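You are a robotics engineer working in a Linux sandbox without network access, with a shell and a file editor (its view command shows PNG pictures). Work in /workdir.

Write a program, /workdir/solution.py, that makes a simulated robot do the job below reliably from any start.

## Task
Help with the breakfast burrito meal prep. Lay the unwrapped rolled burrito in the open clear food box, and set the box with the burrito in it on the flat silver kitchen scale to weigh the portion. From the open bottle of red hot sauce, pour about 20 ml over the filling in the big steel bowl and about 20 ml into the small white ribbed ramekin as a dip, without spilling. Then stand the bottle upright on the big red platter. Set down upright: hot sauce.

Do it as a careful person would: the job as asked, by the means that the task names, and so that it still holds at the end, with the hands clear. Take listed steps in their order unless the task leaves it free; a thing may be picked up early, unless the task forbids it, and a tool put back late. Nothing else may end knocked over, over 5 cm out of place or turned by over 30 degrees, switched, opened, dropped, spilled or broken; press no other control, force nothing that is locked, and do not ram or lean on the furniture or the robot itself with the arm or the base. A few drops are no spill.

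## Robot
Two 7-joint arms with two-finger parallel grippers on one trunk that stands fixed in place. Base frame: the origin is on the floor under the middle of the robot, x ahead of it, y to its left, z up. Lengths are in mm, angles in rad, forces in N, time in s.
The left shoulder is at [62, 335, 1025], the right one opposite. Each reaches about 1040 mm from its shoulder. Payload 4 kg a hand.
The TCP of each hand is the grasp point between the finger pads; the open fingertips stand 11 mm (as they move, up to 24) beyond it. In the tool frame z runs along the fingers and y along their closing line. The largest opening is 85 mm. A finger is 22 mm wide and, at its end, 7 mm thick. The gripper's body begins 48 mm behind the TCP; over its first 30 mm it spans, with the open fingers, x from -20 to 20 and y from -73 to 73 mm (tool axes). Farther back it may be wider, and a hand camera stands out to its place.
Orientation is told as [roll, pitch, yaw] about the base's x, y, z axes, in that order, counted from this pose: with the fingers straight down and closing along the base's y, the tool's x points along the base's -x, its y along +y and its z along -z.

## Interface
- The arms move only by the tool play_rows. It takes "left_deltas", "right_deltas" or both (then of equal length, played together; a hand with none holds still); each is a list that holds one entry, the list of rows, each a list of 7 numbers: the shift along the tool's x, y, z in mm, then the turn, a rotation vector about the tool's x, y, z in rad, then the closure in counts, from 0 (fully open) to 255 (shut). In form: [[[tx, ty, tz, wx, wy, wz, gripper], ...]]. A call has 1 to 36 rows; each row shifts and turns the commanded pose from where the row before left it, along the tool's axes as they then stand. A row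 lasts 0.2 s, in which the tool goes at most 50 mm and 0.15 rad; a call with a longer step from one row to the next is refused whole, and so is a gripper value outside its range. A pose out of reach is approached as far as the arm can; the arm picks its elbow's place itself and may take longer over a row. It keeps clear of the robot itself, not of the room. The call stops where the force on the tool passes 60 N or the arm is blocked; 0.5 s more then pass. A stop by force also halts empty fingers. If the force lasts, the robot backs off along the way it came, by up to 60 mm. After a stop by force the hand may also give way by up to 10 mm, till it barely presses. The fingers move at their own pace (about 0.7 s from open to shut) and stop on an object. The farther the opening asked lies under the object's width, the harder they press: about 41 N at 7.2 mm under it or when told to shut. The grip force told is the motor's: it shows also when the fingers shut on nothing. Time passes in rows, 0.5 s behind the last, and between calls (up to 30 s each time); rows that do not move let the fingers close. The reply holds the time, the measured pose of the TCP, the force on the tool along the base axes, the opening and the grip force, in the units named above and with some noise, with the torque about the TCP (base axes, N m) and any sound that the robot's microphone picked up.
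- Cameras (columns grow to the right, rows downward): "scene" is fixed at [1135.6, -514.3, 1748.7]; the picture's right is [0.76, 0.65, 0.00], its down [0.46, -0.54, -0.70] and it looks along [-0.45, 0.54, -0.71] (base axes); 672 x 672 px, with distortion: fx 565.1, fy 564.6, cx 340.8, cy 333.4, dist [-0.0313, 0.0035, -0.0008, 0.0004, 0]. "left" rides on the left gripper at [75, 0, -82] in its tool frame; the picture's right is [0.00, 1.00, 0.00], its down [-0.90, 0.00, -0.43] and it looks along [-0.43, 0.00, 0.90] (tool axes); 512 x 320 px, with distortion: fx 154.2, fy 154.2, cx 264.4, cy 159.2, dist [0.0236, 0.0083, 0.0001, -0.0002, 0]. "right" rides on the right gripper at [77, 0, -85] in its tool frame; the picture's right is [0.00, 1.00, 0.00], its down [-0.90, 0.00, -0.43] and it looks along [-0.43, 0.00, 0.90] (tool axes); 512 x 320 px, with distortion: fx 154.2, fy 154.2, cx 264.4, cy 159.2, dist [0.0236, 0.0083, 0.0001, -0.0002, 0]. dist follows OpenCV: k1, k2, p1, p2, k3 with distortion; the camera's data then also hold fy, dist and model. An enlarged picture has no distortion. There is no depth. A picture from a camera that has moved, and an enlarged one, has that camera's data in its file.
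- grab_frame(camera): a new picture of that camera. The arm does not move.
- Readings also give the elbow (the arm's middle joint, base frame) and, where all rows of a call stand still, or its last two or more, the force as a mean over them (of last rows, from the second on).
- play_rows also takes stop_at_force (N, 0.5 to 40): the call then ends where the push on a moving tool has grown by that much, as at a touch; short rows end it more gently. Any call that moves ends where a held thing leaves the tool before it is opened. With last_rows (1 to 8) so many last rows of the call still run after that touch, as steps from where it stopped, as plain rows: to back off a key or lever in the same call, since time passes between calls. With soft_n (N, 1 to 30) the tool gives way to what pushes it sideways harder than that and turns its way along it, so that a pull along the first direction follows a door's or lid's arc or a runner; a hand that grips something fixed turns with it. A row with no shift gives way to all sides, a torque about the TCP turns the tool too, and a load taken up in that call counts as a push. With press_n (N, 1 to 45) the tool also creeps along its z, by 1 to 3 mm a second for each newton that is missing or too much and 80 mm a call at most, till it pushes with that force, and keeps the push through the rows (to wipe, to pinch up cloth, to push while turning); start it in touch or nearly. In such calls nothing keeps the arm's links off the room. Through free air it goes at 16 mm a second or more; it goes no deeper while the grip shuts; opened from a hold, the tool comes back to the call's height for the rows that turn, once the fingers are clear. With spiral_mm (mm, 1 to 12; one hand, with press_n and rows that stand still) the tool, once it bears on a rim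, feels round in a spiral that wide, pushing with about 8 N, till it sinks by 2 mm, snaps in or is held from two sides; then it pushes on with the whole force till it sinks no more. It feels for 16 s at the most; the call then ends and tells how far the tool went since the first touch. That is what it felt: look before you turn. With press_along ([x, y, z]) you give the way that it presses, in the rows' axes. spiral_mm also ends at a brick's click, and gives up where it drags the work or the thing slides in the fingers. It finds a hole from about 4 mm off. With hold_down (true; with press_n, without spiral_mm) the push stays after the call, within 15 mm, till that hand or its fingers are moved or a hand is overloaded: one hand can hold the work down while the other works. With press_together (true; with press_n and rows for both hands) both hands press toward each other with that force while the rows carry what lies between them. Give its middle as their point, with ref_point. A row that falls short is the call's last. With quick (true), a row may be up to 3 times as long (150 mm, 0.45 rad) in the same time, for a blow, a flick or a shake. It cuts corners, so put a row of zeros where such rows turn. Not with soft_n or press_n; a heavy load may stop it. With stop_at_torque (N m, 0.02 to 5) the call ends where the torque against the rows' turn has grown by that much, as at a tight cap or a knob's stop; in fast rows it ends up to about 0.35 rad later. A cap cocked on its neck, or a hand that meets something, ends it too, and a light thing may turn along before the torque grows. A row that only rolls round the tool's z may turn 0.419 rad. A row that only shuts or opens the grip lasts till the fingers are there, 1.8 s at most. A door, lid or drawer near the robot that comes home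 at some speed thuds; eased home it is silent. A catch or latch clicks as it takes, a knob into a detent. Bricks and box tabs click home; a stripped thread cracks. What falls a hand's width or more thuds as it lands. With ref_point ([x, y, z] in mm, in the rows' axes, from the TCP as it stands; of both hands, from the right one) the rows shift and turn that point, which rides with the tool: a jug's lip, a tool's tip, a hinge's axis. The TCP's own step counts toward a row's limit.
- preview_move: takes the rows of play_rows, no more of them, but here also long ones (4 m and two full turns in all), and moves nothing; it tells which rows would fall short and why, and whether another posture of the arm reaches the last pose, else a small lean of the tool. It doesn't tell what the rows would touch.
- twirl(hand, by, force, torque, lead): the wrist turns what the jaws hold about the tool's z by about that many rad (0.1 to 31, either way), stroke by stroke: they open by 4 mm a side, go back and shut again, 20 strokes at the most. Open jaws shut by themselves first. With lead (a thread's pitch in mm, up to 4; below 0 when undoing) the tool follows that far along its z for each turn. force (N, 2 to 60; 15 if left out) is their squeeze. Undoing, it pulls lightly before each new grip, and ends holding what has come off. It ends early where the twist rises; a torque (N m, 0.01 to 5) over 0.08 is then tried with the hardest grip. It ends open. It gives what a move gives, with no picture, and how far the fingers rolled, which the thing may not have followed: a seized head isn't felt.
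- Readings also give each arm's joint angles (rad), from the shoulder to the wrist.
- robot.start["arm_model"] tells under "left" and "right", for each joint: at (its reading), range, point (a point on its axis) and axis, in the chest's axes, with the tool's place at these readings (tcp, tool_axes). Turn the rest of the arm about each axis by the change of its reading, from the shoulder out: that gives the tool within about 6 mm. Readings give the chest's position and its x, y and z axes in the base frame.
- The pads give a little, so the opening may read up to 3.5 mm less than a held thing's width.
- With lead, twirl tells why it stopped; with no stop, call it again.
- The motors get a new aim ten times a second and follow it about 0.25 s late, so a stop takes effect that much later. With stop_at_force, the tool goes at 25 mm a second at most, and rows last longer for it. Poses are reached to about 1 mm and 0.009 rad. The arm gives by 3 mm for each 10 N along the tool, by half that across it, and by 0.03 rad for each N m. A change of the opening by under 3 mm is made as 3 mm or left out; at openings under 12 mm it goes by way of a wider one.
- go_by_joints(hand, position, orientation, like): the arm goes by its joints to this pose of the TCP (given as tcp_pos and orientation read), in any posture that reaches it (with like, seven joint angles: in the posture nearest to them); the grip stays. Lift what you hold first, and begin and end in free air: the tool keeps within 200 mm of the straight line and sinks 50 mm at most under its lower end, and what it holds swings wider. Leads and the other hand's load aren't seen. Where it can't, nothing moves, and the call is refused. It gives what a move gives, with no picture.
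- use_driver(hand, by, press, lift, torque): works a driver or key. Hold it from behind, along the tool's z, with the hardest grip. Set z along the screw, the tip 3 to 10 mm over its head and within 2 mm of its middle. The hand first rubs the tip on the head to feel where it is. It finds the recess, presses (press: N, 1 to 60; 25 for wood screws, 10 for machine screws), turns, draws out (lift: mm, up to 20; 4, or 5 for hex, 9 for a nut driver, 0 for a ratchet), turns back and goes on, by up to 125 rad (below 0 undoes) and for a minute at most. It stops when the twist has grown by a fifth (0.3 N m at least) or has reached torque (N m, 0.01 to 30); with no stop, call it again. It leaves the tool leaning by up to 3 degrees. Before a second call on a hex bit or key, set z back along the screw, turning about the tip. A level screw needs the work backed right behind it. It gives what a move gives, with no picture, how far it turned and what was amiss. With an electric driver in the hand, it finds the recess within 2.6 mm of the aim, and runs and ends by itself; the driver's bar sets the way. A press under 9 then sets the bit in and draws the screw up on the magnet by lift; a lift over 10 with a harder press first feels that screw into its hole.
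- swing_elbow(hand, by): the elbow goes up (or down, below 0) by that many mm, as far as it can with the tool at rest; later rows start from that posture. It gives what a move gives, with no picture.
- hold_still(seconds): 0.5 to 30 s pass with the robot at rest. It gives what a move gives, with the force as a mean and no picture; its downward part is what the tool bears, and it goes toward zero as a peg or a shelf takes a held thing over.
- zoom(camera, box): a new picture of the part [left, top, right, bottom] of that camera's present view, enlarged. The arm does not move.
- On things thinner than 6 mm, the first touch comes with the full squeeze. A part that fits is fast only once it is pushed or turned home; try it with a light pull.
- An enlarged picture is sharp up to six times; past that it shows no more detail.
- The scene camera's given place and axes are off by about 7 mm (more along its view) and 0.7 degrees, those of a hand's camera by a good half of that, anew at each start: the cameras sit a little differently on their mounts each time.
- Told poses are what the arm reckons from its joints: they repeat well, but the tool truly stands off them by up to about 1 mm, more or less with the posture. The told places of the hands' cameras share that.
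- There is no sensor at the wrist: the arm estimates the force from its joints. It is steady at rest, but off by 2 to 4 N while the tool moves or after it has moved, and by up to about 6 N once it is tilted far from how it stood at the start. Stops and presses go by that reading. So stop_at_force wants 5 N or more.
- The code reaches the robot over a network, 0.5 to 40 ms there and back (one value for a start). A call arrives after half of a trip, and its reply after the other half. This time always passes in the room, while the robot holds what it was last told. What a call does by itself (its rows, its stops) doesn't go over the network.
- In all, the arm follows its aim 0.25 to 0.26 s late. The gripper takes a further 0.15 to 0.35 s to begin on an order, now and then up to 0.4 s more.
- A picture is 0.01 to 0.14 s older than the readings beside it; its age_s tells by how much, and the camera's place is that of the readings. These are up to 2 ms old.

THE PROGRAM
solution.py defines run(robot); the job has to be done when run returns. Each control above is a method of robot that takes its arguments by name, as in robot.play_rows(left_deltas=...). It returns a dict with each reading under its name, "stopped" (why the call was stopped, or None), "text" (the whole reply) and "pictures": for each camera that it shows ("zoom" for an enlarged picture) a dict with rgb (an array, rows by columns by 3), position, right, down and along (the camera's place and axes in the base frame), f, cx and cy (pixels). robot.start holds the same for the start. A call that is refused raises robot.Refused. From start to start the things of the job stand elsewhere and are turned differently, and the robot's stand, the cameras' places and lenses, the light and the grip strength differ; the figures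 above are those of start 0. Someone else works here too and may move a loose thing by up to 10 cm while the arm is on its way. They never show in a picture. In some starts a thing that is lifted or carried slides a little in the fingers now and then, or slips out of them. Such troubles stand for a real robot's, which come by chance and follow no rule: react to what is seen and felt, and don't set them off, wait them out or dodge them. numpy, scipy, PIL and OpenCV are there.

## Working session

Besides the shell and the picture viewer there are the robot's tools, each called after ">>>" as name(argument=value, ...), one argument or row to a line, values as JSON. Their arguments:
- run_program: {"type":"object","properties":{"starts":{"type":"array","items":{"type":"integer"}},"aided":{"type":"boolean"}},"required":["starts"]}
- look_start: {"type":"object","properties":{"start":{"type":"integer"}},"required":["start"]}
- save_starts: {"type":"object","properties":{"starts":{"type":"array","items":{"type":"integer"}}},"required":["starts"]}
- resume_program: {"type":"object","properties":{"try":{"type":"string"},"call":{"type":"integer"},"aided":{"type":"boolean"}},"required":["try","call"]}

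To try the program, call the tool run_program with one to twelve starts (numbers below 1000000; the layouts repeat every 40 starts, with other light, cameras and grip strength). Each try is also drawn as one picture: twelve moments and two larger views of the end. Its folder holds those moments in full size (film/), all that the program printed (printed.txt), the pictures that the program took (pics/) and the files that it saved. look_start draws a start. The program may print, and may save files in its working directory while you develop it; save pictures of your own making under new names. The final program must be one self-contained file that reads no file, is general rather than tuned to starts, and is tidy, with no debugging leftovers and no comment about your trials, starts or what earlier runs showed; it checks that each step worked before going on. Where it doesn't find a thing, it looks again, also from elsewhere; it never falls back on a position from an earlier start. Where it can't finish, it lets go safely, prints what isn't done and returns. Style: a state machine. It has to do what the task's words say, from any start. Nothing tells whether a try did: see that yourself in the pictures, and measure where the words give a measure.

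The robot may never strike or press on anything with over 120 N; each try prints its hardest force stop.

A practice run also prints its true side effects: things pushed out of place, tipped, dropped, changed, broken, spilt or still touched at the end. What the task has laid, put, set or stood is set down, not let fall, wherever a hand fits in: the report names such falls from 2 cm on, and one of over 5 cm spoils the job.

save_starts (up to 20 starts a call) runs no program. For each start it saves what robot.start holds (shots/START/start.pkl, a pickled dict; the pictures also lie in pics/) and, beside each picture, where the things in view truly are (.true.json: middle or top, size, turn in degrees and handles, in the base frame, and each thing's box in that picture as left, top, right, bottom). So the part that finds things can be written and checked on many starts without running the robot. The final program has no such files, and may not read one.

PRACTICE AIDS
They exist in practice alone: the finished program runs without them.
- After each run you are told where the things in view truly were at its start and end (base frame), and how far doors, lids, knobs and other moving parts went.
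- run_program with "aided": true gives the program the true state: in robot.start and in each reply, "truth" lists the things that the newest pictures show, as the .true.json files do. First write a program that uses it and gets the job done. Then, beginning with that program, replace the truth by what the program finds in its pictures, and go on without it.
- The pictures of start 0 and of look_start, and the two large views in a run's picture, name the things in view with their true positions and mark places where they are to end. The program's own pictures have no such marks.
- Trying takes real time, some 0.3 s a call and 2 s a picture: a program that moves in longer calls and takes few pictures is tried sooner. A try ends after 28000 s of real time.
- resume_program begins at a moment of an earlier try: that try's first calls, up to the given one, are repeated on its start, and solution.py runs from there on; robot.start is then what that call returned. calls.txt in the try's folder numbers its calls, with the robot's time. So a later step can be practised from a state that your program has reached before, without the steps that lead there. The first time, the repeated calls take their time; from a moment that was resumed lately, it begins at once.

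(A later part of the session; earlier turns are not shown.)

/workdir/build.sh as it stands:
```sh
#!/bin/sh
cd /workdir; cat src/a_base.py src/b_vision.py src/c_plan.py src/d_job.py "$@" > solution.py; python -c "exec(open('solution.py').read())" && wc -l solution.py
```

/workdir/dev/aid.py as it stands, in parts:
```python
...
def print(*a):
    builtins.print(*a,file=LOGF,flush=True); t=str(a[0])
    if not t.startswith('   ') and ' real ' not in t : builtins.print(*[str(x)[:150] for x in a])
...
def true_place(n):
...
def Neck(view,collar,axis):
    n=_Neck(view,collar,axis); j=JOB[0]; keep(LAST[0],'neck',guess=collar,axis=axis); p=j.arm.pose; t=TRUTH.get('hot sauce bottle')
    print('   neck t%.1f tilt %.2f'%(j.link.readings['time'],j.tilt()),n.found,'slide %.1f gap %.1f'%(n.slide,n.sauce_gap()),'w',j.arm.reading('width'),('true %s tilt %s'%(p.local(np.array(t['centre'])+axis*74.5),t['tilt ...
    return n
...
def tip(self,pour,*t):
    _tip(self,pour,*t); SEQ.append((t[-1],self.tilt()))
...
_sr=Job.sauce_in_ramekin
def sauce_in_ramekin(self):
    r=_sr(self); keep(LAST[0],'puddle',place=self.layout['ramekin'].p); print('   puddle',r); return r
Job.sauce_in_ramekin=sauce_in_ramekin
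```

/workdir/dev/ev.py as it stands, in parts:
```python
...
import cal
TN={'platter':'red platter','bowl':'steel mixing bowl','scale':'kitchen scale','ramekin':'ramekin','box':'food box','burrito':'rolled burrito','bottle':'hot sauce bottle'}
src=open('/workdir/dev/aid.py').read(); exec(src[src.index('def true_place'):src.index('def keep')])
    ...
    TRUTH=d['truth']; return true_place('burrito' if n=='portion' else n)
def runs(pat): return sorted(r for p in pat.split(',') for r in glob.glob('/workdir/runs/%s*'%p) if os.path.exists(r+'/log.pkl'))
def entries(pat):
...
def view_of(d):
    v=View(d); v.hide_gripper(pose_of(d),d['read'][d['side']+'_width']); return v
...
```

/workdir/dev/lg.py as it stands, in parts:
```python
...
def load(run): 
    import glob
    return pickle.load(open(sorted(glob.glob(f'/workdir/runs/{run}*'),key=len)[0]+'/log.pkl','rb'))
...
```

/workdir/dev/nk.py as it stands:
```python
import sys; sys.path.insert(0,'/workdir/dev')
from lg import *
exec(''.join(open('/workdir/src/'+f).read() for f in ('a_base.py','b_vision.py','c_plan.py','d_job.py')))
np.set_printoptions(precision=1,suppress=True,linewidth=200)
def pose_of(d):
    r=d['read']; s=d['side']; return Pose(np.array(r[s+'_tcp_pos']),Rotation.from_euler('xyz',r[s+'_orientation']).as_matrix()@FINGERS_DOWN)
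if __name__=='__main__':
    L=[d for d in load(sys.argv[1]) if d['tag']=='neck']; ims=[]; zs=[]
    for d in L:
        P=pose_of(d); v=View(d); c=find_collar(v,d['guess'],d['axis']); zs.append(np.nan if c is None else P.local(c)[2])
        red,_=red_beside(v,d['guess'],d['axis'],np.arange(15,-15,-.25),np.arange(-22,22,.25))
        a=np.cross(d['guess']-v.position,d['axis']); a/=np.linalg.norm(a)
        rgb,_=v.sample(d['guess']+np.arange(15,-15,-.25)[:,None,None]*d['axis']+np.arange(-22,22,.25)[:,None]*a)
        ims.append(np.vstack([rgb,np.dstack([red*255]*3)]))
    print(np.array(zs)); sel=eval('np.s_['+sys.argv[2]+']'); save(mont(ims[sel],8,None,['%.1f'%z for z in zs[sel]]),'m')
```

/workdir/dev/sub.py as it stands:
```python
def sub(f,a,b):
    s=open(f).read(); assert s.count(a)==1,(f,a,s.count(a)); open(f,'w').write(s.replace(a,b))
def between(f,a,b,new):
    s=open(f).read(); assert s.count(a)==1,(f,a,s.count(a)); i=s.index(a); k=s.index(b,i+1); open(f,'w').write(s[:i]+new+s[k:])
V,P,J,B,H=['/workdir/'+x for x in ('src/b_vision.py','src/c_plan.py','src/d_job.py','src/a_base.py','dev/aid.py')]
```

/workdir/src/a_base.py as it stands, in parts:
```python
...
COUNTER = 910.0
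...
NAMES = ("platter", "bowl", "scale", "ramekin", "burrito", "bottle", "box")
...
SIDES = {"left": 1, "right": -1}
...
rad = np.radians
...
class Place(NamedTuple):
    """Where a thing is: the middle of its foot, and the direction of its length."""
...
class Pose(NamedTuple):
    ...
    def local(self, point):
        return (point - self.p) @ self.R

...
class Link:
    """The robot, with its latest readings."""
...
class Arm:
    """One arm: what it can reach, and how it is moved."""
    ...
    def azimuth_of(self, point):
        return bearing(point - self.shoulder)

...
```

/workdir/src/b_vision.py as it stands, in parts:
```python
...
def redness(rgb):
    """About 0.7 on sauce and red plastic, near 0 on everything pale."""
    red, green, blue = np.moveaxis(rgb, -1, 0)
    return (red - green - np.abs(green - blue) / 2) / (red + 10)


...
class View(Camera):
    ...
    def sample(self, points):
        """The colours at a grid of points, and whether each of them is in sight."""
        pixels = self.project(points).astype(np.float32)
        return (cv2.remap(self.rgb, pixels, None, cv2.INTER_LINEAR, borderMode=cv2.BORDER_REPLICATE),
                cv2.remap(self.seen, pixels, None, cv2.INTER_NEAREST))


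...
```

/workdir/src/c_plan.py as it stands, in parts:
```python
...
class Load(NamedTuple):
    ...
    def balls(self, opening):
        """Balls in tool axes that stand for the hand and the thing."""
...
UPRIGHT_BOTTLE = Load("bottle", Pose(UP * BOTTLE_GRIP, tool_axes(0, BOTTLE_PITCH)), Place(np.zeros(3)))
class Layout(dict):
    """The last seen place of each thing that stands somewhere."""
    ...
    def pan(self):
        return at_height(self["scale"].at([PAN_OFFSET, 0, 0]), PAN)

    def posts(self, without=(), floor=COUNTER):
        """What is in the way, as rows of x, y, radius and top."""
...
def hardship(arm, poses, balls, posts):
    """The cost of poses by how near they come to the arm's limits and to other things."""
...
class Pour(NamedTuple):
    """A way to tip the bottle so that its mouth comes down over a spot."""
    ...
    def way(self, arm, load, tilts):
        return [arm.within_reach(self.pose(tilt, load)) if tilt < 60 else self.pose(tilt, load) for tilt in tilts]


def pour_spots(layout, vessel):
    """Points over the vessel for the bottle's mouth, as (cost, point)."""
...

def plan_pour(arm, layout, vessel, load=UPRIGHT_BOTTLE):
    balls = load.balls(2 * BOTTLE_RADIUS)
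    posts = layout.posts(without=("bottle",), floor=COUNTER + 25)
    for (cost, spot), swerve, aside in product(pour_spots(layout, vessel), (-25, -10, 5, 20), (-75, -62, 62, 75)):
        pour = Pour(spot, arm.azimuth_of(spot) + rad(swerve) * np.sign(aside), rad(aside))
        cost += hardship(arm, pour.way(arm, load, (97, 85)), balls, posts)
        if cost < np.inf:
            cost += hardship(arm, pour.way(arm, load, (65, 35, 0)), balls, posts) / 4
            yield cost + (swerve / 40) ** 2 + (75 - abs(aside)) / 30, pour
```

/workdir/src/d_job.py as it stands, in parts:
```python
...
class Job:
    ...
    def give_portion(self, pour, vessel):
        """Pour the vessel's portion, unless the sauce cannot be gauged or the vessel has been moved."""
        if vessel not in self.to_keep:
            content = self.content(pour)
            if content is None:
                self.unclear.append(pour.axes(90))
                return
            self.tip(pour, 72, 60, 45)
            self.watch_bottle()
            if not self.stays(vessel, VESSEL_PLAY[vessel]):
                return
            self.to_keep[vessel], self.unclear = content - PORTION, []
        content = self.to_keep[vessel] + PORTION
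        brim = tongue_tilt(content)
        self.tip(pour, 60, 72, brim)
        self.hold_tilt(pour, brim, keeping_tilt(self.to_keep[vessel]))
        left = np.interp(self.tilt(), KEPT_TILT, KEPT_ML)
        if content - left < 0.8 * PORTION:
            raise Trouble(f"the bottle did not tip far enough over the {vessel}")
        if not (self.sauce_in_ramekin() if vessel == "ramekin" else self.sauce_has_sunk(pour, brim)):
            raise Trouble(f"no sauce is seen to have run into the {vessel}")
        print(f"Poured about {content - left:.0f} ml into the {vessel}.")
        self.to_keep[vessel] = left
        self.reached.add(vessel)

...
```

View /workdir/tmp/m.png

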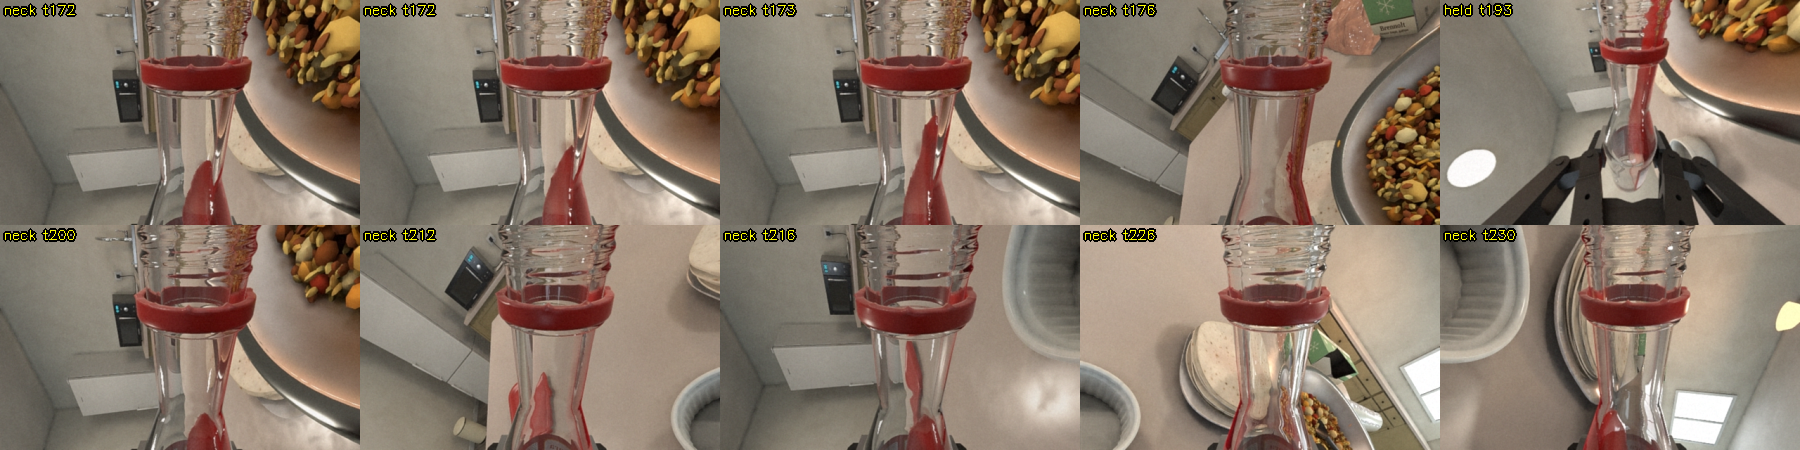

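```bash
cd /workdir/dev; cat > lat2.py <<'E'
from ev import *
def edges(n):
    offs=np.arange(-20,20.01,.1); hs=np.arange(-1.5,1.6,.5)
    rgb,seen=n.view.sample(n.collar+hs[:,None,None]*n.axis+offs[:,None]*n.across)
    red=(redness(cv2.GaussianBlur(rgb,(0,0),1))>0.30).mean(0)
    k=np.r_[np.ones(20),-np.ones(20)]/20; e=np.convolve(red,k,'same')
    lo=offs[np.argmax(e*((offs<-8)&(offs>-18)))]; hi=offs[np.argmax(-e*((offs>8)&(offs<18)))]
    return lo,hi
for r in runs(sys.argv[1]):
    L=pickle.load(open(r+'/log.pkl','rb')); S=[]
    for d in L:
        if d['tag']!='neck': continue
        tilt=np.degrees(np.arccos(d['axis'][2])); t=d['truth'].get('hot sauce bottle')
        if not t: continue
        v=view_of(d); P=pose_of(d); n=Neck(v,d['guess'],d['axis']); lo,hi=edges(n); s=np.sign(n.across@P.R[:,1])
        D=np.linalg.norm(n.collar-v.position); k=27.3/(hi-lo)
        c=P.local(v.position+(n.collar+n.across*(lo+hi)/2-v.position)*k)
        S.append((d['read']['time'],tilt,t['tilt']-tilt,*c,s))
    S=np.array(S); 
    if not len(S): continue
    seg=[[S[0]]]
    for a,b in zip(S,S[1:]):
        ref=np.median(seg[-1],0)
        if abs(b[3]-ref[3])>1.6 or abs(b[5]-ref[5])>3.5 or (b[1]<5 and a[0]<b[0]-25): seg.append([])
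        seg[-1].append(b)
    o=[]
    for s in seg:
        s=np.array(s); st=s[s[:,1]>70]
        if len(st)>=1: m=np.median(st,0); o.append('t%.0f n%d off%+.1f (%.1f %+.1f %.1f)s%+d'%(s[0,0],len(st),st[:,2].mean(),*m[3:6],m[6]))
    if len(o)>1: print(os.path.basename(r),' | '.join(o))
E
python lat2.py 022,023,024,025,027,028,033,034
```

```text
022_start20 t206 n15 off-0.1 (77.1 +0.0 -22.6)s+1 | t310 n5 off+0.1 (81.6 -0.3 -20.4)s+1
022_start21 t200 n1 off+0.3 (81.4 -2.3 -22.3)s+1 | t212 n1 off+0.1 (81.2 -1.4 -28.8)s+1 | t213 n17 off+0.1 (81.1 -2.3 -22.3)s+1
022_start22 t210 n11 off-0.0 (81.7 -0.5 -24.6)s+1 | t245 n1 off-0.7 (78.5 -0.4 -25.6)s+1 | t314 n5 off-1.0 (75.4 -0.9 -24.8)s+1
022_start25 t195 n14 off+0.1 (82.7 -1.2 -20.4)s+1 | t258 n7 off-0.8 (77.5 -1.3 -20.9)s+1
022_start26 t189 n9 off+0.4 (83.1 -1.5 -22.9)s-1 | t230 n1 off+0.1 (83.3 -1.8 -23.2)s-1 | t245 n5 off-0.1 (82.9 -1.8 -26.6)s+1
022_start29 t192 n3 off+0.4 (83.3 -0.9 -19.9)s+1 | t206 n13 off+0.4 (83.1 -0.4 -20.3)s+1
023_start23 t218 n4 off+0.1 (82.6 -0.4 -21.7)s+1 | t222 n8 off+0.1 (82.4 -0.3 -22.0)s+1 | t254 n6 off+0.1 (82.4 -0.8 -21.4)s+1
023_start31 t194 n2 off+0.4 (82.6 +0.5 -22.3)s+1 | t207 n15 off+0.2 (82.6 +0.5 -23.6)s+1
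023_start33 t256 n12 off+0.3 (83.6 -0.3 -26.2)s-1 | t292 n1 off+0.1 (83.6 +0.2 -26.2)s-1 | t307 n5 off-0.3 (81.4 -1.3 -25.7)s+1
023_start36 t219 n1 off-0.1 (81.8 +0.9 -30.5)s+1 | t220 n15 off-0.1 (82.2 -1.1 -23.4)s+1
023_start37 t206 n12 off+0.1 (80.7 -0.5 -24.4)s+1 | t256 n4 off+1.0 (81.8 -1.0 -18.1)s+1
023_start38 t236 n12 off-0.5 (81.5 -2.1 -24.5)s+1 | t260 n4 off-0.8 (76.3 -1.6 -26.7)s+1
023_start39 t225 n13 off+0.7 (81.6 +0.3 -20.0)s-1 | t292 n5 off+0.6 (79.5 +0.2 -20.2)s+1
024_start0 t152 n12 off+0.2 (84.2 -0.9 -26.7)s-1 | t221 n3 off+2.0 (84.9 -2.4 -10.6)s+1
024_start3 t146 n5 off-0.1 (80.6 -0.8 -22.7)s+1 | t163 n7 off-0.0 (80.4 +0.8 -27.6)s+1 | t171 n6 off-0.0 (80.4 -0.5 -22.4)s+1
024_start4 t186 n6 off+0.6 (81.1 -0.1 -18.1)s+1 | t204 n5 off+0.7 (80.7 +1.0 -23.4)s+1 | t210 n6 off+0.7 (81.1 -0.1 -17.5)s+1
025_start16 t205 n3 off-0.6 (79.2 +0.4 -24.7)s+1 | t212 n3 off-0.4 (79.3 +1.4 -30.3)s+1 | t215 n12 off-0.5 (79.2 -0.1 -24.5)s+1
025_start19 t223 n17 off+0.1 (81.2 -1.1 -21.5)s+1 | t271 n2 off-0.0 (79.9 +1.0 -30.5)s+1 | t290 n1 off-0.2 (81.4 -1.3 -21.7)s+1
025_start2 t218 n12 off+0.0 (79.7 -1.3 -22.5)s-1 | t276 n2 off-0.0 (78.2 -2.8 -22.2)s+1 | t277 n1 off+0.3 (78.6 -1.2 -15.7)s+1 | t278 n2 off+0.2 (78.0 -2.5 -22.2)s+1
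025_start6 t226 n13 off-0.3 (79.4 +2.6 -22.9)s-1 | t321 n1 off-0.1 (80.6 -1.7 -23.8)s+1
025_start8 t201 n1 off-0.2 (82.0 -0.8 -23.5)s+1 | t214 n1 off-0.1 (81.1 +0.6 -29.6)s+1 | t215 n7 off-0.0 (81.5 -0.7 -23.1)s+1 | t220 n1 off+0.4 (81.1 +0.5 -28.9)s+1 | t221 n8 off-0.1 (81.7 -0.7 -23.1)s+1
027_start2000 t164 n12 off+1.1 (82.8 -0.7 -18.6)s-1 | t214 n4 off+0.8 (81.1 -3.1 -16.7)s+1 | t222 n1 off+0.8 (81.9 -2.3 -12.5)s+1 | t222 n1 off+0.8 (81.4 -3.1 -16.4)s+1
027_start2002 t153 n13 off-0.1 (81.6 +2.7 -21.2)s-1 | t217 n3 off+1.1 (81.4 +2.6 -16.2)s-1
027_start2006 t148 n10 off+0.0 (82.2 -1.9 -24.3)s-1 | t258 n5 off-0.2 (81.1 +0.6 -21.7)s-1
027_start2009 t150 n11 off-0.2 (81.3 -1.2 -22.5)s+1 | t264 n4 off-0.1 (77.5 -1.0 -23.3)s+1
027_start2025 t201 n11 off-0.2 (82.1 -1.7 -21.3)s+1 | t224 n1 off+0.6 (81.8 -1.5 -12.9)s+1 | t262 n6 off+0.3 (81.8 -1.5 -12.5)s+1
028_start2022 t160 n2 off-0.3 (84.3 +4.7 2.4)s+1 | t166 n6 off-0.2 (83.0 -1.9 -19.5)s+1 | t170 n1 off-0.3 (84.0 +4.7 3.9)s+1 | t171 n1 off+0.1 (83.2 -1.9 -19.1)s+1 | t172 n1 off-0.4 (84.0 +4.5 3.6)s+1 | t172 n1 off+0.2 (83.0 -2.0 -19.3)s+1 | t173 n1 off-0.3 (84.0 +4.4 3.2)s+1 | t174 n2 off+0.0 (83.0 -1.9 -19.3)s+1 | t321 n4 off+0.2 (82.5 -1.0 -20.1)s-1
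028_start2041 t149 n2 off+0.3 (82.9 -1.1 -21.9)s+1 | t163 n2 off+0.2 (82.4 -0.3 -28.0)s+1 | t165 n15 off+0.0 (82.6 -1.3 -22.3)s+1
028_start2053 t165 n11 off-0.1 (80.2 -1.2 -22.5)s+1 | t200 n1 off-0.1 (79.8 -1.1 -23.1)s+1 | t214 n5 off-0.0 (79.9 -0.6 -21.6)s-1
028_start2080 t156 n12 off-0.0 (82.8 -0.3 -23.3)s-1 | t225 n4 off+0.4 (81.2 -2.3 -20.9)s+1
033_start11 t195 n11 off+0.2 (81.2 -0.7 -23.5)s+1 | t281 n5 off+1.1 (82.8 -1.6 -17.9)s-1 | t286 n15 off+0.0 (82.6 -1.9 -22.1)s+1
033_start20 t224 n1 off+0.3 (80.3 +0.1 -22.2)s+1 | t236 n1 off+0.2 (79.4 +2.1 -29.2)s+1 | t238 n10 off+0.2 (80.3 +0.2 -22.2)s+1 | t292 n7 off-0.4 (78.5 -0.1 -23.5)s+1
033_start28 t247 n11 off-0.1 (81.8 -0.6 -21.2)s+1 | t261 n1 off-0.3 (80.0 +0.8 -28.6)s+1 | t264 n7 off+0.2 (81.6 -0.7 -20.7)s+1 | t376 n5 off+0.4 (81.8 -0.3 -21.4)s+1 | t442 n5 off+0.3 (80.5 -0.4 -23.7)s+1
033_start3 t265 n8 off+0.0 (79.2 -0.3 -21.2)s+1 | t275 n3 off-0.3 (78.5 +0.8 -26.0)s+1 | t277 n2 off-0.6 (78.7 -0.2 -21.4)s+1 | t364 n3 off+0.3 (80.6 +0.1 -22.5)s+1
034_start0 t171 n14 off+0.8 (83.4 -0.7 -19.9)s-1 | t230 n4 off+0.2 (81.9 -2.4 -22.9)s+1 | t247 n6 off+1.3 (83.7 -0.3 -16.9)s-1
034_start13 t154 n6 off-0.0 (83.2 +0.2 -22.2)s+1 | t171 n7 off-0.2 (82.9 +0.4 -23.7)s+1 | t213 n7 off-0.3 (80.8 +2.1 -22.6)s-1
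034_start16 t160 n11 off-0.4 (76.2 -0.0 -23.4)s+1 | t202 n1 off-2.0 (71.9 -0.3 -28.0)s+1 | t297 n11 off-0.9 (77.1 +1.3 -25.0)s-1
034_start19 t156 n16 off-0.2 (81.9 -1.3 -21.9)s+1 | t208 n2 off-0.1 (80.3 +0.7 -32.0)s+1 | t225 n6 off+0.1 (82.4 +0.5 -22.0)s-1
034_start27 t152 n12 off+0.1 (81.8 -0.6 -22.4)s+1 | t200 n2 off-1.3 (77.9 -1.2 -28.3)s+1 | t226 n9 off-0.6 (79.3 +0.7 -23.0)s-1
034_start31 t155 n13 off+0.1 (82.1 +0.2 -21.4)s+1 | t216 n4 off+0.3 (80.4 +0.2 -18.5)s+1 | t238 n4 off+0.0 (80.4 +0.8 -22.0)s+1
034_start32 t168 n12 off-0.2 (81.3 -1.2 -23.5)s+1 | t207 n9 off+0.1 (80.6 +0.6 -22.6)s-1
034_start36 t158 n22 off-0.1 (80.4 -0.8 -25.7)s+1 | t299 n2 off-0.2 (80.7 +1.0 -31.7)s+1 | t301 n1 off-0.3 (81.5 -2.5 -17.2)s+1 | t301 n1 off+0.3 (80.2 +0.9 -31.6)s+1 | t302 n3 off-0.1 (81.1 -2.9 -17.1)s+1
034_start37 t153 n14 off+0.1 (81.1 +1.4 -19.0)s-1 | t226 n7 off-0.6 (78.7 -0.3 -23.1)s+1
034_start6 t152 n14 off+0.1 (81.9 +2.3 -18.5)s-1 | t301 n7 off+0.1 (80.5 -0.1 -22.5)s-1
```

```bash
cd /workdir/dev; ls -t *.py | head -40 | tr '\n' ' '; grep -l plan_pour *.py; cat common.py | head -40
```

```text
lat2.py aid.py chk.py lat.py prog.py lean.py inj.py fitp.py w.py ends.py mv.py sv2.py nk6.py wd.py nk5.py nk4.py nk3.py dr.py sc2.py sc1.py e2.py rel.py sub.py gp.py sg.py nk2.py sv.py bt.py bt2.py ev.py cal.py lg.py pt.py nk.py vt.py vb.py common.py e1.py tong.py ov.py pt.py
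import pickle, json, numpy as np, cv2
def load(s):
    st=pickle.load(open(f'/workdir/shots/{s}/start.pkl','rb'))
    tr={}
    for c in ['scene','left','right']:
        for t in json.load(open(f'/workdir/shots/{s}/pics/000_{c}.true.json'))['things']:
            k=t['name']+('_top' if 'top' in t else '')
            tr.setdefault(k,t)
    return st,tr
def save(n,rgb): cv2.imwrite('/workdir/v/'+n,np.ascontiguousarray(rgb[...,::-1]))
def mont(ims,cols):
    h=max(i.shape[0] for i in ims); w=max(i.shape[1] for i in ims)
    rows=(len(ims)+cols-1)//cols
    o=np.zeros((rows*h,cols*w,3),np.uint8)
    for k,i in enumerate(ims):
        if i.ndim==2: i=np.dstack([i]*3)
        o[k//cols*h:k//cols*h+i.shape[0],k%cols*w:k%cols*w+i.shape[1]]=i
    return o
_load=load
def load(s):
    st,tr=_load(s)
    if 'red platter' not in tr:
        t=tr['red platter_top']; a=np.radians(t['yaw']-90)
        tr['red platter']={'centre':[t['top'][0]+20*np.cos(a),t['top'][1]+20*np.sin(a),922],'yaw':t['yaw']}
    return st,tr
_load2=load
def load(s):
    st,tr=_load2(s)
    if 'kitchen scale' not in tr:
        t=tr['kitchen scale pan_top']; a=np.radians(t['yaw']-90)
        tr['kitchen scale']={'centre':[t['top'][0]+18*np.cos(a),t['top'][1]+18*np.sin(a),919],'yaw':t['yaw']}
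    return st,tr
```

```bash
cd /workdir/dev; cat pt.py; cat > pp.py <<'E'
from ev import *
import json
def lay(s):
    global TRUTH
    st,tr=common.load(s); 
    import ev; ev.TRUTH=tr
    L=Layout()
    for n in NAMES:
        try: L[n]=ev.true_place(n)
        except KeyError: pass
    L['box']=Place(L.pan(),L['scale'].yaw); L['burrito']=L['box']
    return st,L
class R: pass
def opts(arm,L,vessel,asides,swerves=(-25,-10,5,20)):
    load=UPRIGHT_BOTTLE; balls=load.balls(46); posts=L.posts(without=("bottle",),floor=COUNTER+25)
    for (cost,spot),swerve,aside in product(pour_spots(L,vessel),swerves,asides):
        pour=Pour(spot,arm.azimuth_of(spot)+rad(swerve)*np.sign(aside),rad(aside))
        cost+=hardship(arm,pour.way(arm,load,(97,85)),balls,posts)
        if cost<np.inf:
            cost+=hardship(arm,pour.way(arm,load,(65,35,0)),balls,posts)/4
            yield cost+(swerve/40)**2,aside,swerve,spot[2]
def one(s):
    st,L=lay(s); r=R(); r.start=st; link=Link(r); o=[]
    for v in ('bowl','ramekin'):
        for A in (75,90):
            b=min(((*x,sd[0]) for sd in SIDES for x in opts(Arm(link,sd),L,v,(-A,A))),default=None)
            o.append('%s%d '%(v[0],A)+('%.1f a%+d s%+d z%d %s'%b if b else 'none'))
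    return '%2d '%s+' | '.join(o)
if __name__=='__main__':
    from multiprocessing import Pool
    for l in Pool(4).map(one,range(40)): print(l)
E
nproc; python pp.py
```

```text
import sys,time
from common import *
exec(''.join(open('../src/'+f).read() for f in ('a_base.py','b_vision.py','c_plan.py')))
TN={'platter':'red platter','bowl':'steel mixing bowl','scale':'kitchen scale','ramekin':'ramekin','box':'food box','burrito':'rolled burrito','bottle':'hot sauce bottle'}
def true_layout(tr):
    L=Layout(); a=rad(tr['steel mixing bowl']['yaw']-180)
    for n,k in TN.items():
        t=tr[k]; yaw={'bowl':a+rad(-158),'scale':a,'burrito':a+rad(127),'box':rad(t.get('yaw',0))}.get(n,0)
        L[n]=Place(np.array([*t['centre'][:2],914. if n=='burrito' else 910.]),yaw)
    return L
class R: pass
def best(o):
    o=list(o); return min(o,key=lambda p:p[0],default=(np.inf,None))
D=lambda x:int(round(np.degrees(wrap(x))))
if __name__=='__main__':
  for s in eval(sys.argv[1]):
    st,tr=load(s); r=R(); r.start=st; link=Link(r); arms=[Arm(link,h) for h in SIDES]; L=true_layout(tr); t0=time.time()
    c,g,a=min(((*best(plan_box_pinch(a,L,False)),a) for a in arms),key=lambda x:x[0])
    src=L.pop('box'); c2,pl=best(plan_stage(a,L,Load("box",g,src))); L['box']=pl
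    c3,gb=best(plan_burrito_grasp(a,L)); L.pop('burrito'); c4,g2=best(plan_box_pinch(a,L,True)); L.pop('box'); c5,w=best(plan_weighing(a,L,Load("box",g2,pl))); L['box']=w
    pit=lambda g:D(np.arcsin(-g.R[2,2]))
    print(s,a.side[0],'pinch %.1f p%d | stage %.1f off%d yaw%d az%d| bur %.1f p%d | pinch %.1f p%d | weigh %.1f %d'%(c,pit(g),c2,flat_distance(pl.p,L['platter'].p),D(pl.yaw),D(bearing(g.carrying(src,pl).R[:,2])),c3,pit(gb),c4,pit(g2),c5,D(w.yaw)),end=' || ')
    for a in arms:
        cb,g=best(plan_bottle_grasp(a,L,L['bottle'].p)); o=a.side[0]+' b%.1f'%cb
        for v in ('bowl','ramekin'):
            c,p=best(plan_pour(a,L,v)); o+=' %.1f'%c+('' if c==np.inf else '(%d,%d)'%(D(p.aside),p.spot[2]))
        print(o,end=' ; ')
    print('%.0fs'%(time.time()-t0))
2
 0 b75 0.8 a-75 s+5 z1080 r | b90 1.2 a-90 s+5 z1095 r | r75 0.0 a-75 s+5 z1010 l | r90 0.8 a-90 s-10 z1030 r
 1 b75 0.8 a-75 s+5 z1080 r | b90 1.2 a-90 s+5 z1095 r | r75 0.0 a-75 s+5 z1010 l | r90 0.6 a-90 s-10 z1030 l
 2 b75 0.8 a-75 s+5 z1080 r | b90 1.2 a+90 s+5 z1095 r | r75 0.0 a-75 s+5 z1010 r | r90 0.5 a-90 s+5 z1030 r
 3 b75 1.1 a-75 s-10 z1080 r | b90 1.2 a-90 s-10 z1095 r | r75 0.0 a-75 s+5 z1010 l | r90 0.6 a-90 s-10 z1030 l
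 4 b75 1.1 a-75 s-10 z1080 r | b90 1.2 a-90 s-10 z1095 r | r75 0.0 a-75 s+5 z1010 l | r90 0.6 a-90 s-10 z1030 l
 5 b75 0.8 a-75 s+5 z1080 r | b90 1.2 a-90 s+5 z1095 r | r75 0.0 a-75 s+5 z1010 l | r90 0.9 a-90 s-25 z1030 l
 6 b75 0.8 a-75 s+5 z1080 r | b90 1.2 a+90 s+5 z1095 r | r75 2.2 a-75 s-10 z1010 l | r90 1.7 a-90 s+5 z1030 l
 7 b75 0.8 a-75 s+5 z1080 r | b90 1.2 a-90 s+5 z1095 r | r75 0.0 a-75 s+5 z1010 l | r90 0.6 a-90 s-10 z1030 l
 8 b75 1.0 a-75 s-10 z1080 r | b90 1.2 a-90 s-10 z1095 r | r75 0.0 a-75 s+5 z1010 l | r90 0.6 a-90 s-10 z1030 l
 9 b75 0.8 a-75 s+5 z1080 r | b90 1.2 a+90 s+5 z1095 r | r75 0.0 a-75 s+5 z1010 l | r90 0.6 a-90 s-10 z1030 l
10 b75 1.3 a-75 s-10 z1080 r | b90 1.2 a-90 s-10 z1095 r | r75 0.0 a-75 s+5 z1010 l | r90 0.6 a-90 s-10 z1030 l
11 b75 0.8 a-75 s+5 z1080 r | b90 1.2 a+90 s+5 z1095 r | r75 0.0 a-75 s+5 z1010 l | r90 0.6 a-90 s-10 z1030 l
12 b75 0.8 a-75 s+5 z1080 l | b90 1.2 a-90 s+5 z1095 l | r75 0.0 a-75 s+5 z1010 l | r90 0.5 a-90 s+5 z1030 l
13 b75 0.8 a-75 s+5 z1080 r | b90 1.2 a-90 s+5 z1095 r | r75 0.0 a-75 s+5 z1010 l | r90 0.6 a-90 s-10 z1030 l
14 b75 0.8 a-75 s+5 z1080 l | b90 1.2 a-90 s+5 z1095 l | r75 0.0 a-75 s+5 z1010 l | r90 0.5 a-90 s+5 z1030 l
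15 b75 0.8 a-75 s+5 z1080 r | b90 1.2 a+90 s+5 z1095 r | r75 0.0 a-75 s+5 z1010 l | r90 0.5 a+90 s+5 z1030 l
16 b75 1.1 a-75 s-10 z1080 r | b90 1.2 a-90 s-10 z1095 r | r75 0.0 a-75 s+5 z1010 l | r90 0.6 a-90 s-10 z1030 l
17 b75 0.8 a-75 s+5 z1080 r | b90 1.2 a-90 s+5 z1095 r | r75 0.0 a-75 s+5 z1010 l | r90 0.6 a-90 s-10 z1030 l
18 b75 0.8 a-75 s+5 z1080 r | b90 1.2 a-90 s+5 z1095 r | r75 0.0 a-75 s+5 z1010 l | r90 0.9 a-90 s-25 z1030 l
19 b75 0.8 a-75 s+5 z1080 r | b90 1.2 a-90 s+5 z1095 r | r75 0.0 a-75 s+5 z1010 l | r90 0.7 a-90 s-10 z1030 l
20 b75 0.8 a-75 s+5 z1080 r | b90 1.2 a+90 s+5 z1095 r | r75 0.0 a-75 s+5 z1010 l | r90 0.9 a-90 s-25 z1030 l
21 b75 0.8 a-75 s+5 z1080 r | b90 1.2 a-90 s+5 z1095 r | r75 0.0 a-75 s+5 z1010 l | r90 0.6 a-90 s-10 z1030 l
22 b75 0.8 a-75 s+5 z1080 r | b90 1.2 a+90 s+5 z1095 r | r75 0.0 a-75 s+5 z1010 l | r90 0.9 a-90 s-25 z1030 l
23 b75 0.8 a-75 s+5 z1080 r | b90 1.2 a-90 s+5 z1095 r | r75 0.0 a-75 s+5 z1010 l | r90 0.6 a-90 s-10 z1030 l
24 b75 0.8 a-75 s+5 z1080 r | b90 1.2 a+90 s+5 z1095 r | r75 0.0 a-75 s+5 z1010 l | r90 0.5 a-90 s+5 z1030 l
25 b75 0.8 a-75 s+5 z1080 r | b90 1.2 a-90 s+5 z1095 r | r75 0.0 a-75 s+5 z1010 l | r90 0.5 a-90 s+5 z1030 l
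26 b75 0.8 a-75 s+5 z1080 r | b90 1.2 a+90 s+5 z1095 r | r75 0.0 a-75 s+5 z1010 l | r90 0.8 a+90 s+20 z1030 l
27 b75 0.8 a-75 s+5 z1080 r | b90 1.2 a+90 s+5 z1095 r | r75 0.0 a-75 s+5 z1010 l | r90 0.6 a-90 s-10 z1030 l
28 b75 0.8 a-75 s+5 z1080 r | b90 1.2 a-90 s+5 z1095 r | r75 0.0 a-75 s+5 z1010 l | r90 0.6 a-90 s-10 z1030 l
29 b75 0.8 a-75 s+5 z1080 r | b90 1.2 a-90 s+5 z1095 r | r75 0.0 a-75 s+5 z1010 l | r90 0.6 a-90 s-10 z1030 l
30 b75 0.8 a-75 s+5 z1080 r | b90 1.2 a-90 s+5 z1095 r | r75 0.0 a-75 s+5 z1010 l | r90 0.5 a-90 s+5 z1030 l
31 b75 0.8 a-75 s+5 z1080 r | b90 1.2 a-90 s+5 z1095 r | r75 0.1 a-75 s+5 z1010 l | r90 0.6 a-90 s-10 z1030 l
32 b75 0.8 a-75 s+5 z1080 r | b90 1.2 a+90 s+5 z1095 r | r75 1.0 a+75 s-10 z1010 l | r90 1.2 a-90 s-10 z1030 l
33 b75 0.8 a-75 s+5 z1080 r | b90 1.2 a+90 s+5 z1095 r | r75 0.0 a-75 s+5 z1010 r | r90 0.5 a-90 s+5 z1030 r
34 b75 0.8 a-75 s+5 z1080 r | b90 1.2 a-90 s+5 z1095 r | r75 0.0 a-75 s+5 z1010 l | r90 0.8 a-90 s+20 z1030 l
35 b75 0.8 a-75 s+5 z1080 r | b90 1.2 a-90 s+5 z1095 r | r75 0.0 a-75 s+5 z1010 l | r90 0.6 a-90 s-10 z1030 l
36 b75 0.8 a-75 s+5 z1080 r | b90 1.2 a+90 s+5 z1095 r | r75 0.0 a+75 s+5 z1010 l | r90 1.0 a-90 s-25 z1030 l
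37 b75 0.8 a-75 s+5 z1080 r | b90 1.2 a-90 s+5 z1095 r | r75 0.0 a-75 s+5 z1010 l | r90 0.6 a-90 s-10 z1030 l
38 b75 0.8 a-75 s+5 z1080 r | b90 1.2 a+90 s+5 z1095 r | r75 1.6 a-75 s-10 z1010 l | r90 0.9 a-90 s-10 z1030 l
39 b75 0.8 a-75 s+5 z1080 r | b90 1.2 a+90 s+5 z1095 r | r75 0.0 a-75 s+5 z1010 r | r90 0.5 a-90 s+5 z1030 r
```

```bash
cd /workdir/dev; python - <<'E'
from sub import *
sub(P,'''def plan_pour(arm, layout, vessel, load=UPRIGHT_BOTTLE):
''','''def plan_pour(arm, layout, vessel, load=UPRIGHT_BOTTLE):
    """Ways to pour. Straight sideways is best: then a bottle that pivots between the pads keeps its tilt."""
''')
sub(P,'(-75, -62, 62, 75)','(-90, -75, 75, 90)')
sub(P,'(75 - abs(aside)) / 30, pour','(90 - abs(aside)) / 8, pour')
sub(J,'''    def sauce_in_ramekin(self):
''','''    def sauce_in_ramekin(self, pour):
        self.tip(pour, 75, 60, 45)
''')
sub(J,'self.sauce_in_ramekin() if vessel','self.sauce_in_ramekin(pour) if vessel')
E
tail -12 aid.py; cat w.py | sed -n '/^def ramekin_to/,/^_settled/p' >/dev/null
```

```text
Job.gauge=gauge
_ht=Job.hold_tilt; SEQ=[]; _tip=Job.tip
def tip(self,pour,*t):
    _tip(self,pour,*t); SEQ.append((t[-1],self.tilt()))
Job.tip=tip
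def hold_tilt(self,pour,asked,tilt):
    SEQ[:]=[(asked,self.tilt())]; _ht(self,pour,asked,tilt); print('   creep',' '.join('%.2f>%.2f'%(a-tilt,b-tilt) for a,b in SEQ),'end %.2f'%(self.tilt()-tilt)); print('   held %.2f for %.2f keep %.1f'%(self.tilt(),tilt,min(self.to_keep.values())),pour.spot-self.layout[self.vessels()[0]].p); keep(self.link.picture(self.arm.side),'held')
Job.hold_tilt=hold_tilt
_sr=Job.sauce_in_ramekin
def sauce_in_ramekin(self):
    r=_sr(self); keep(LAST[0],'puddle',place=self.layout['ramekin'].p); print('   puddle',r); return r
Job.sauce_in_ramekin=sauce_in_ramekin
```

```bash
cd /workdir/dev; sed -i 's/^def sauce_in_ramekin(self):/def sauce_in_ramekin(self,pour):/; s/r=_sr(self); keep/r=_sr(self,pour); keep/' aid.py; cd ..; ./build.sh dev/aid.py dev/w.py
```

```text
1732 solution.py
```

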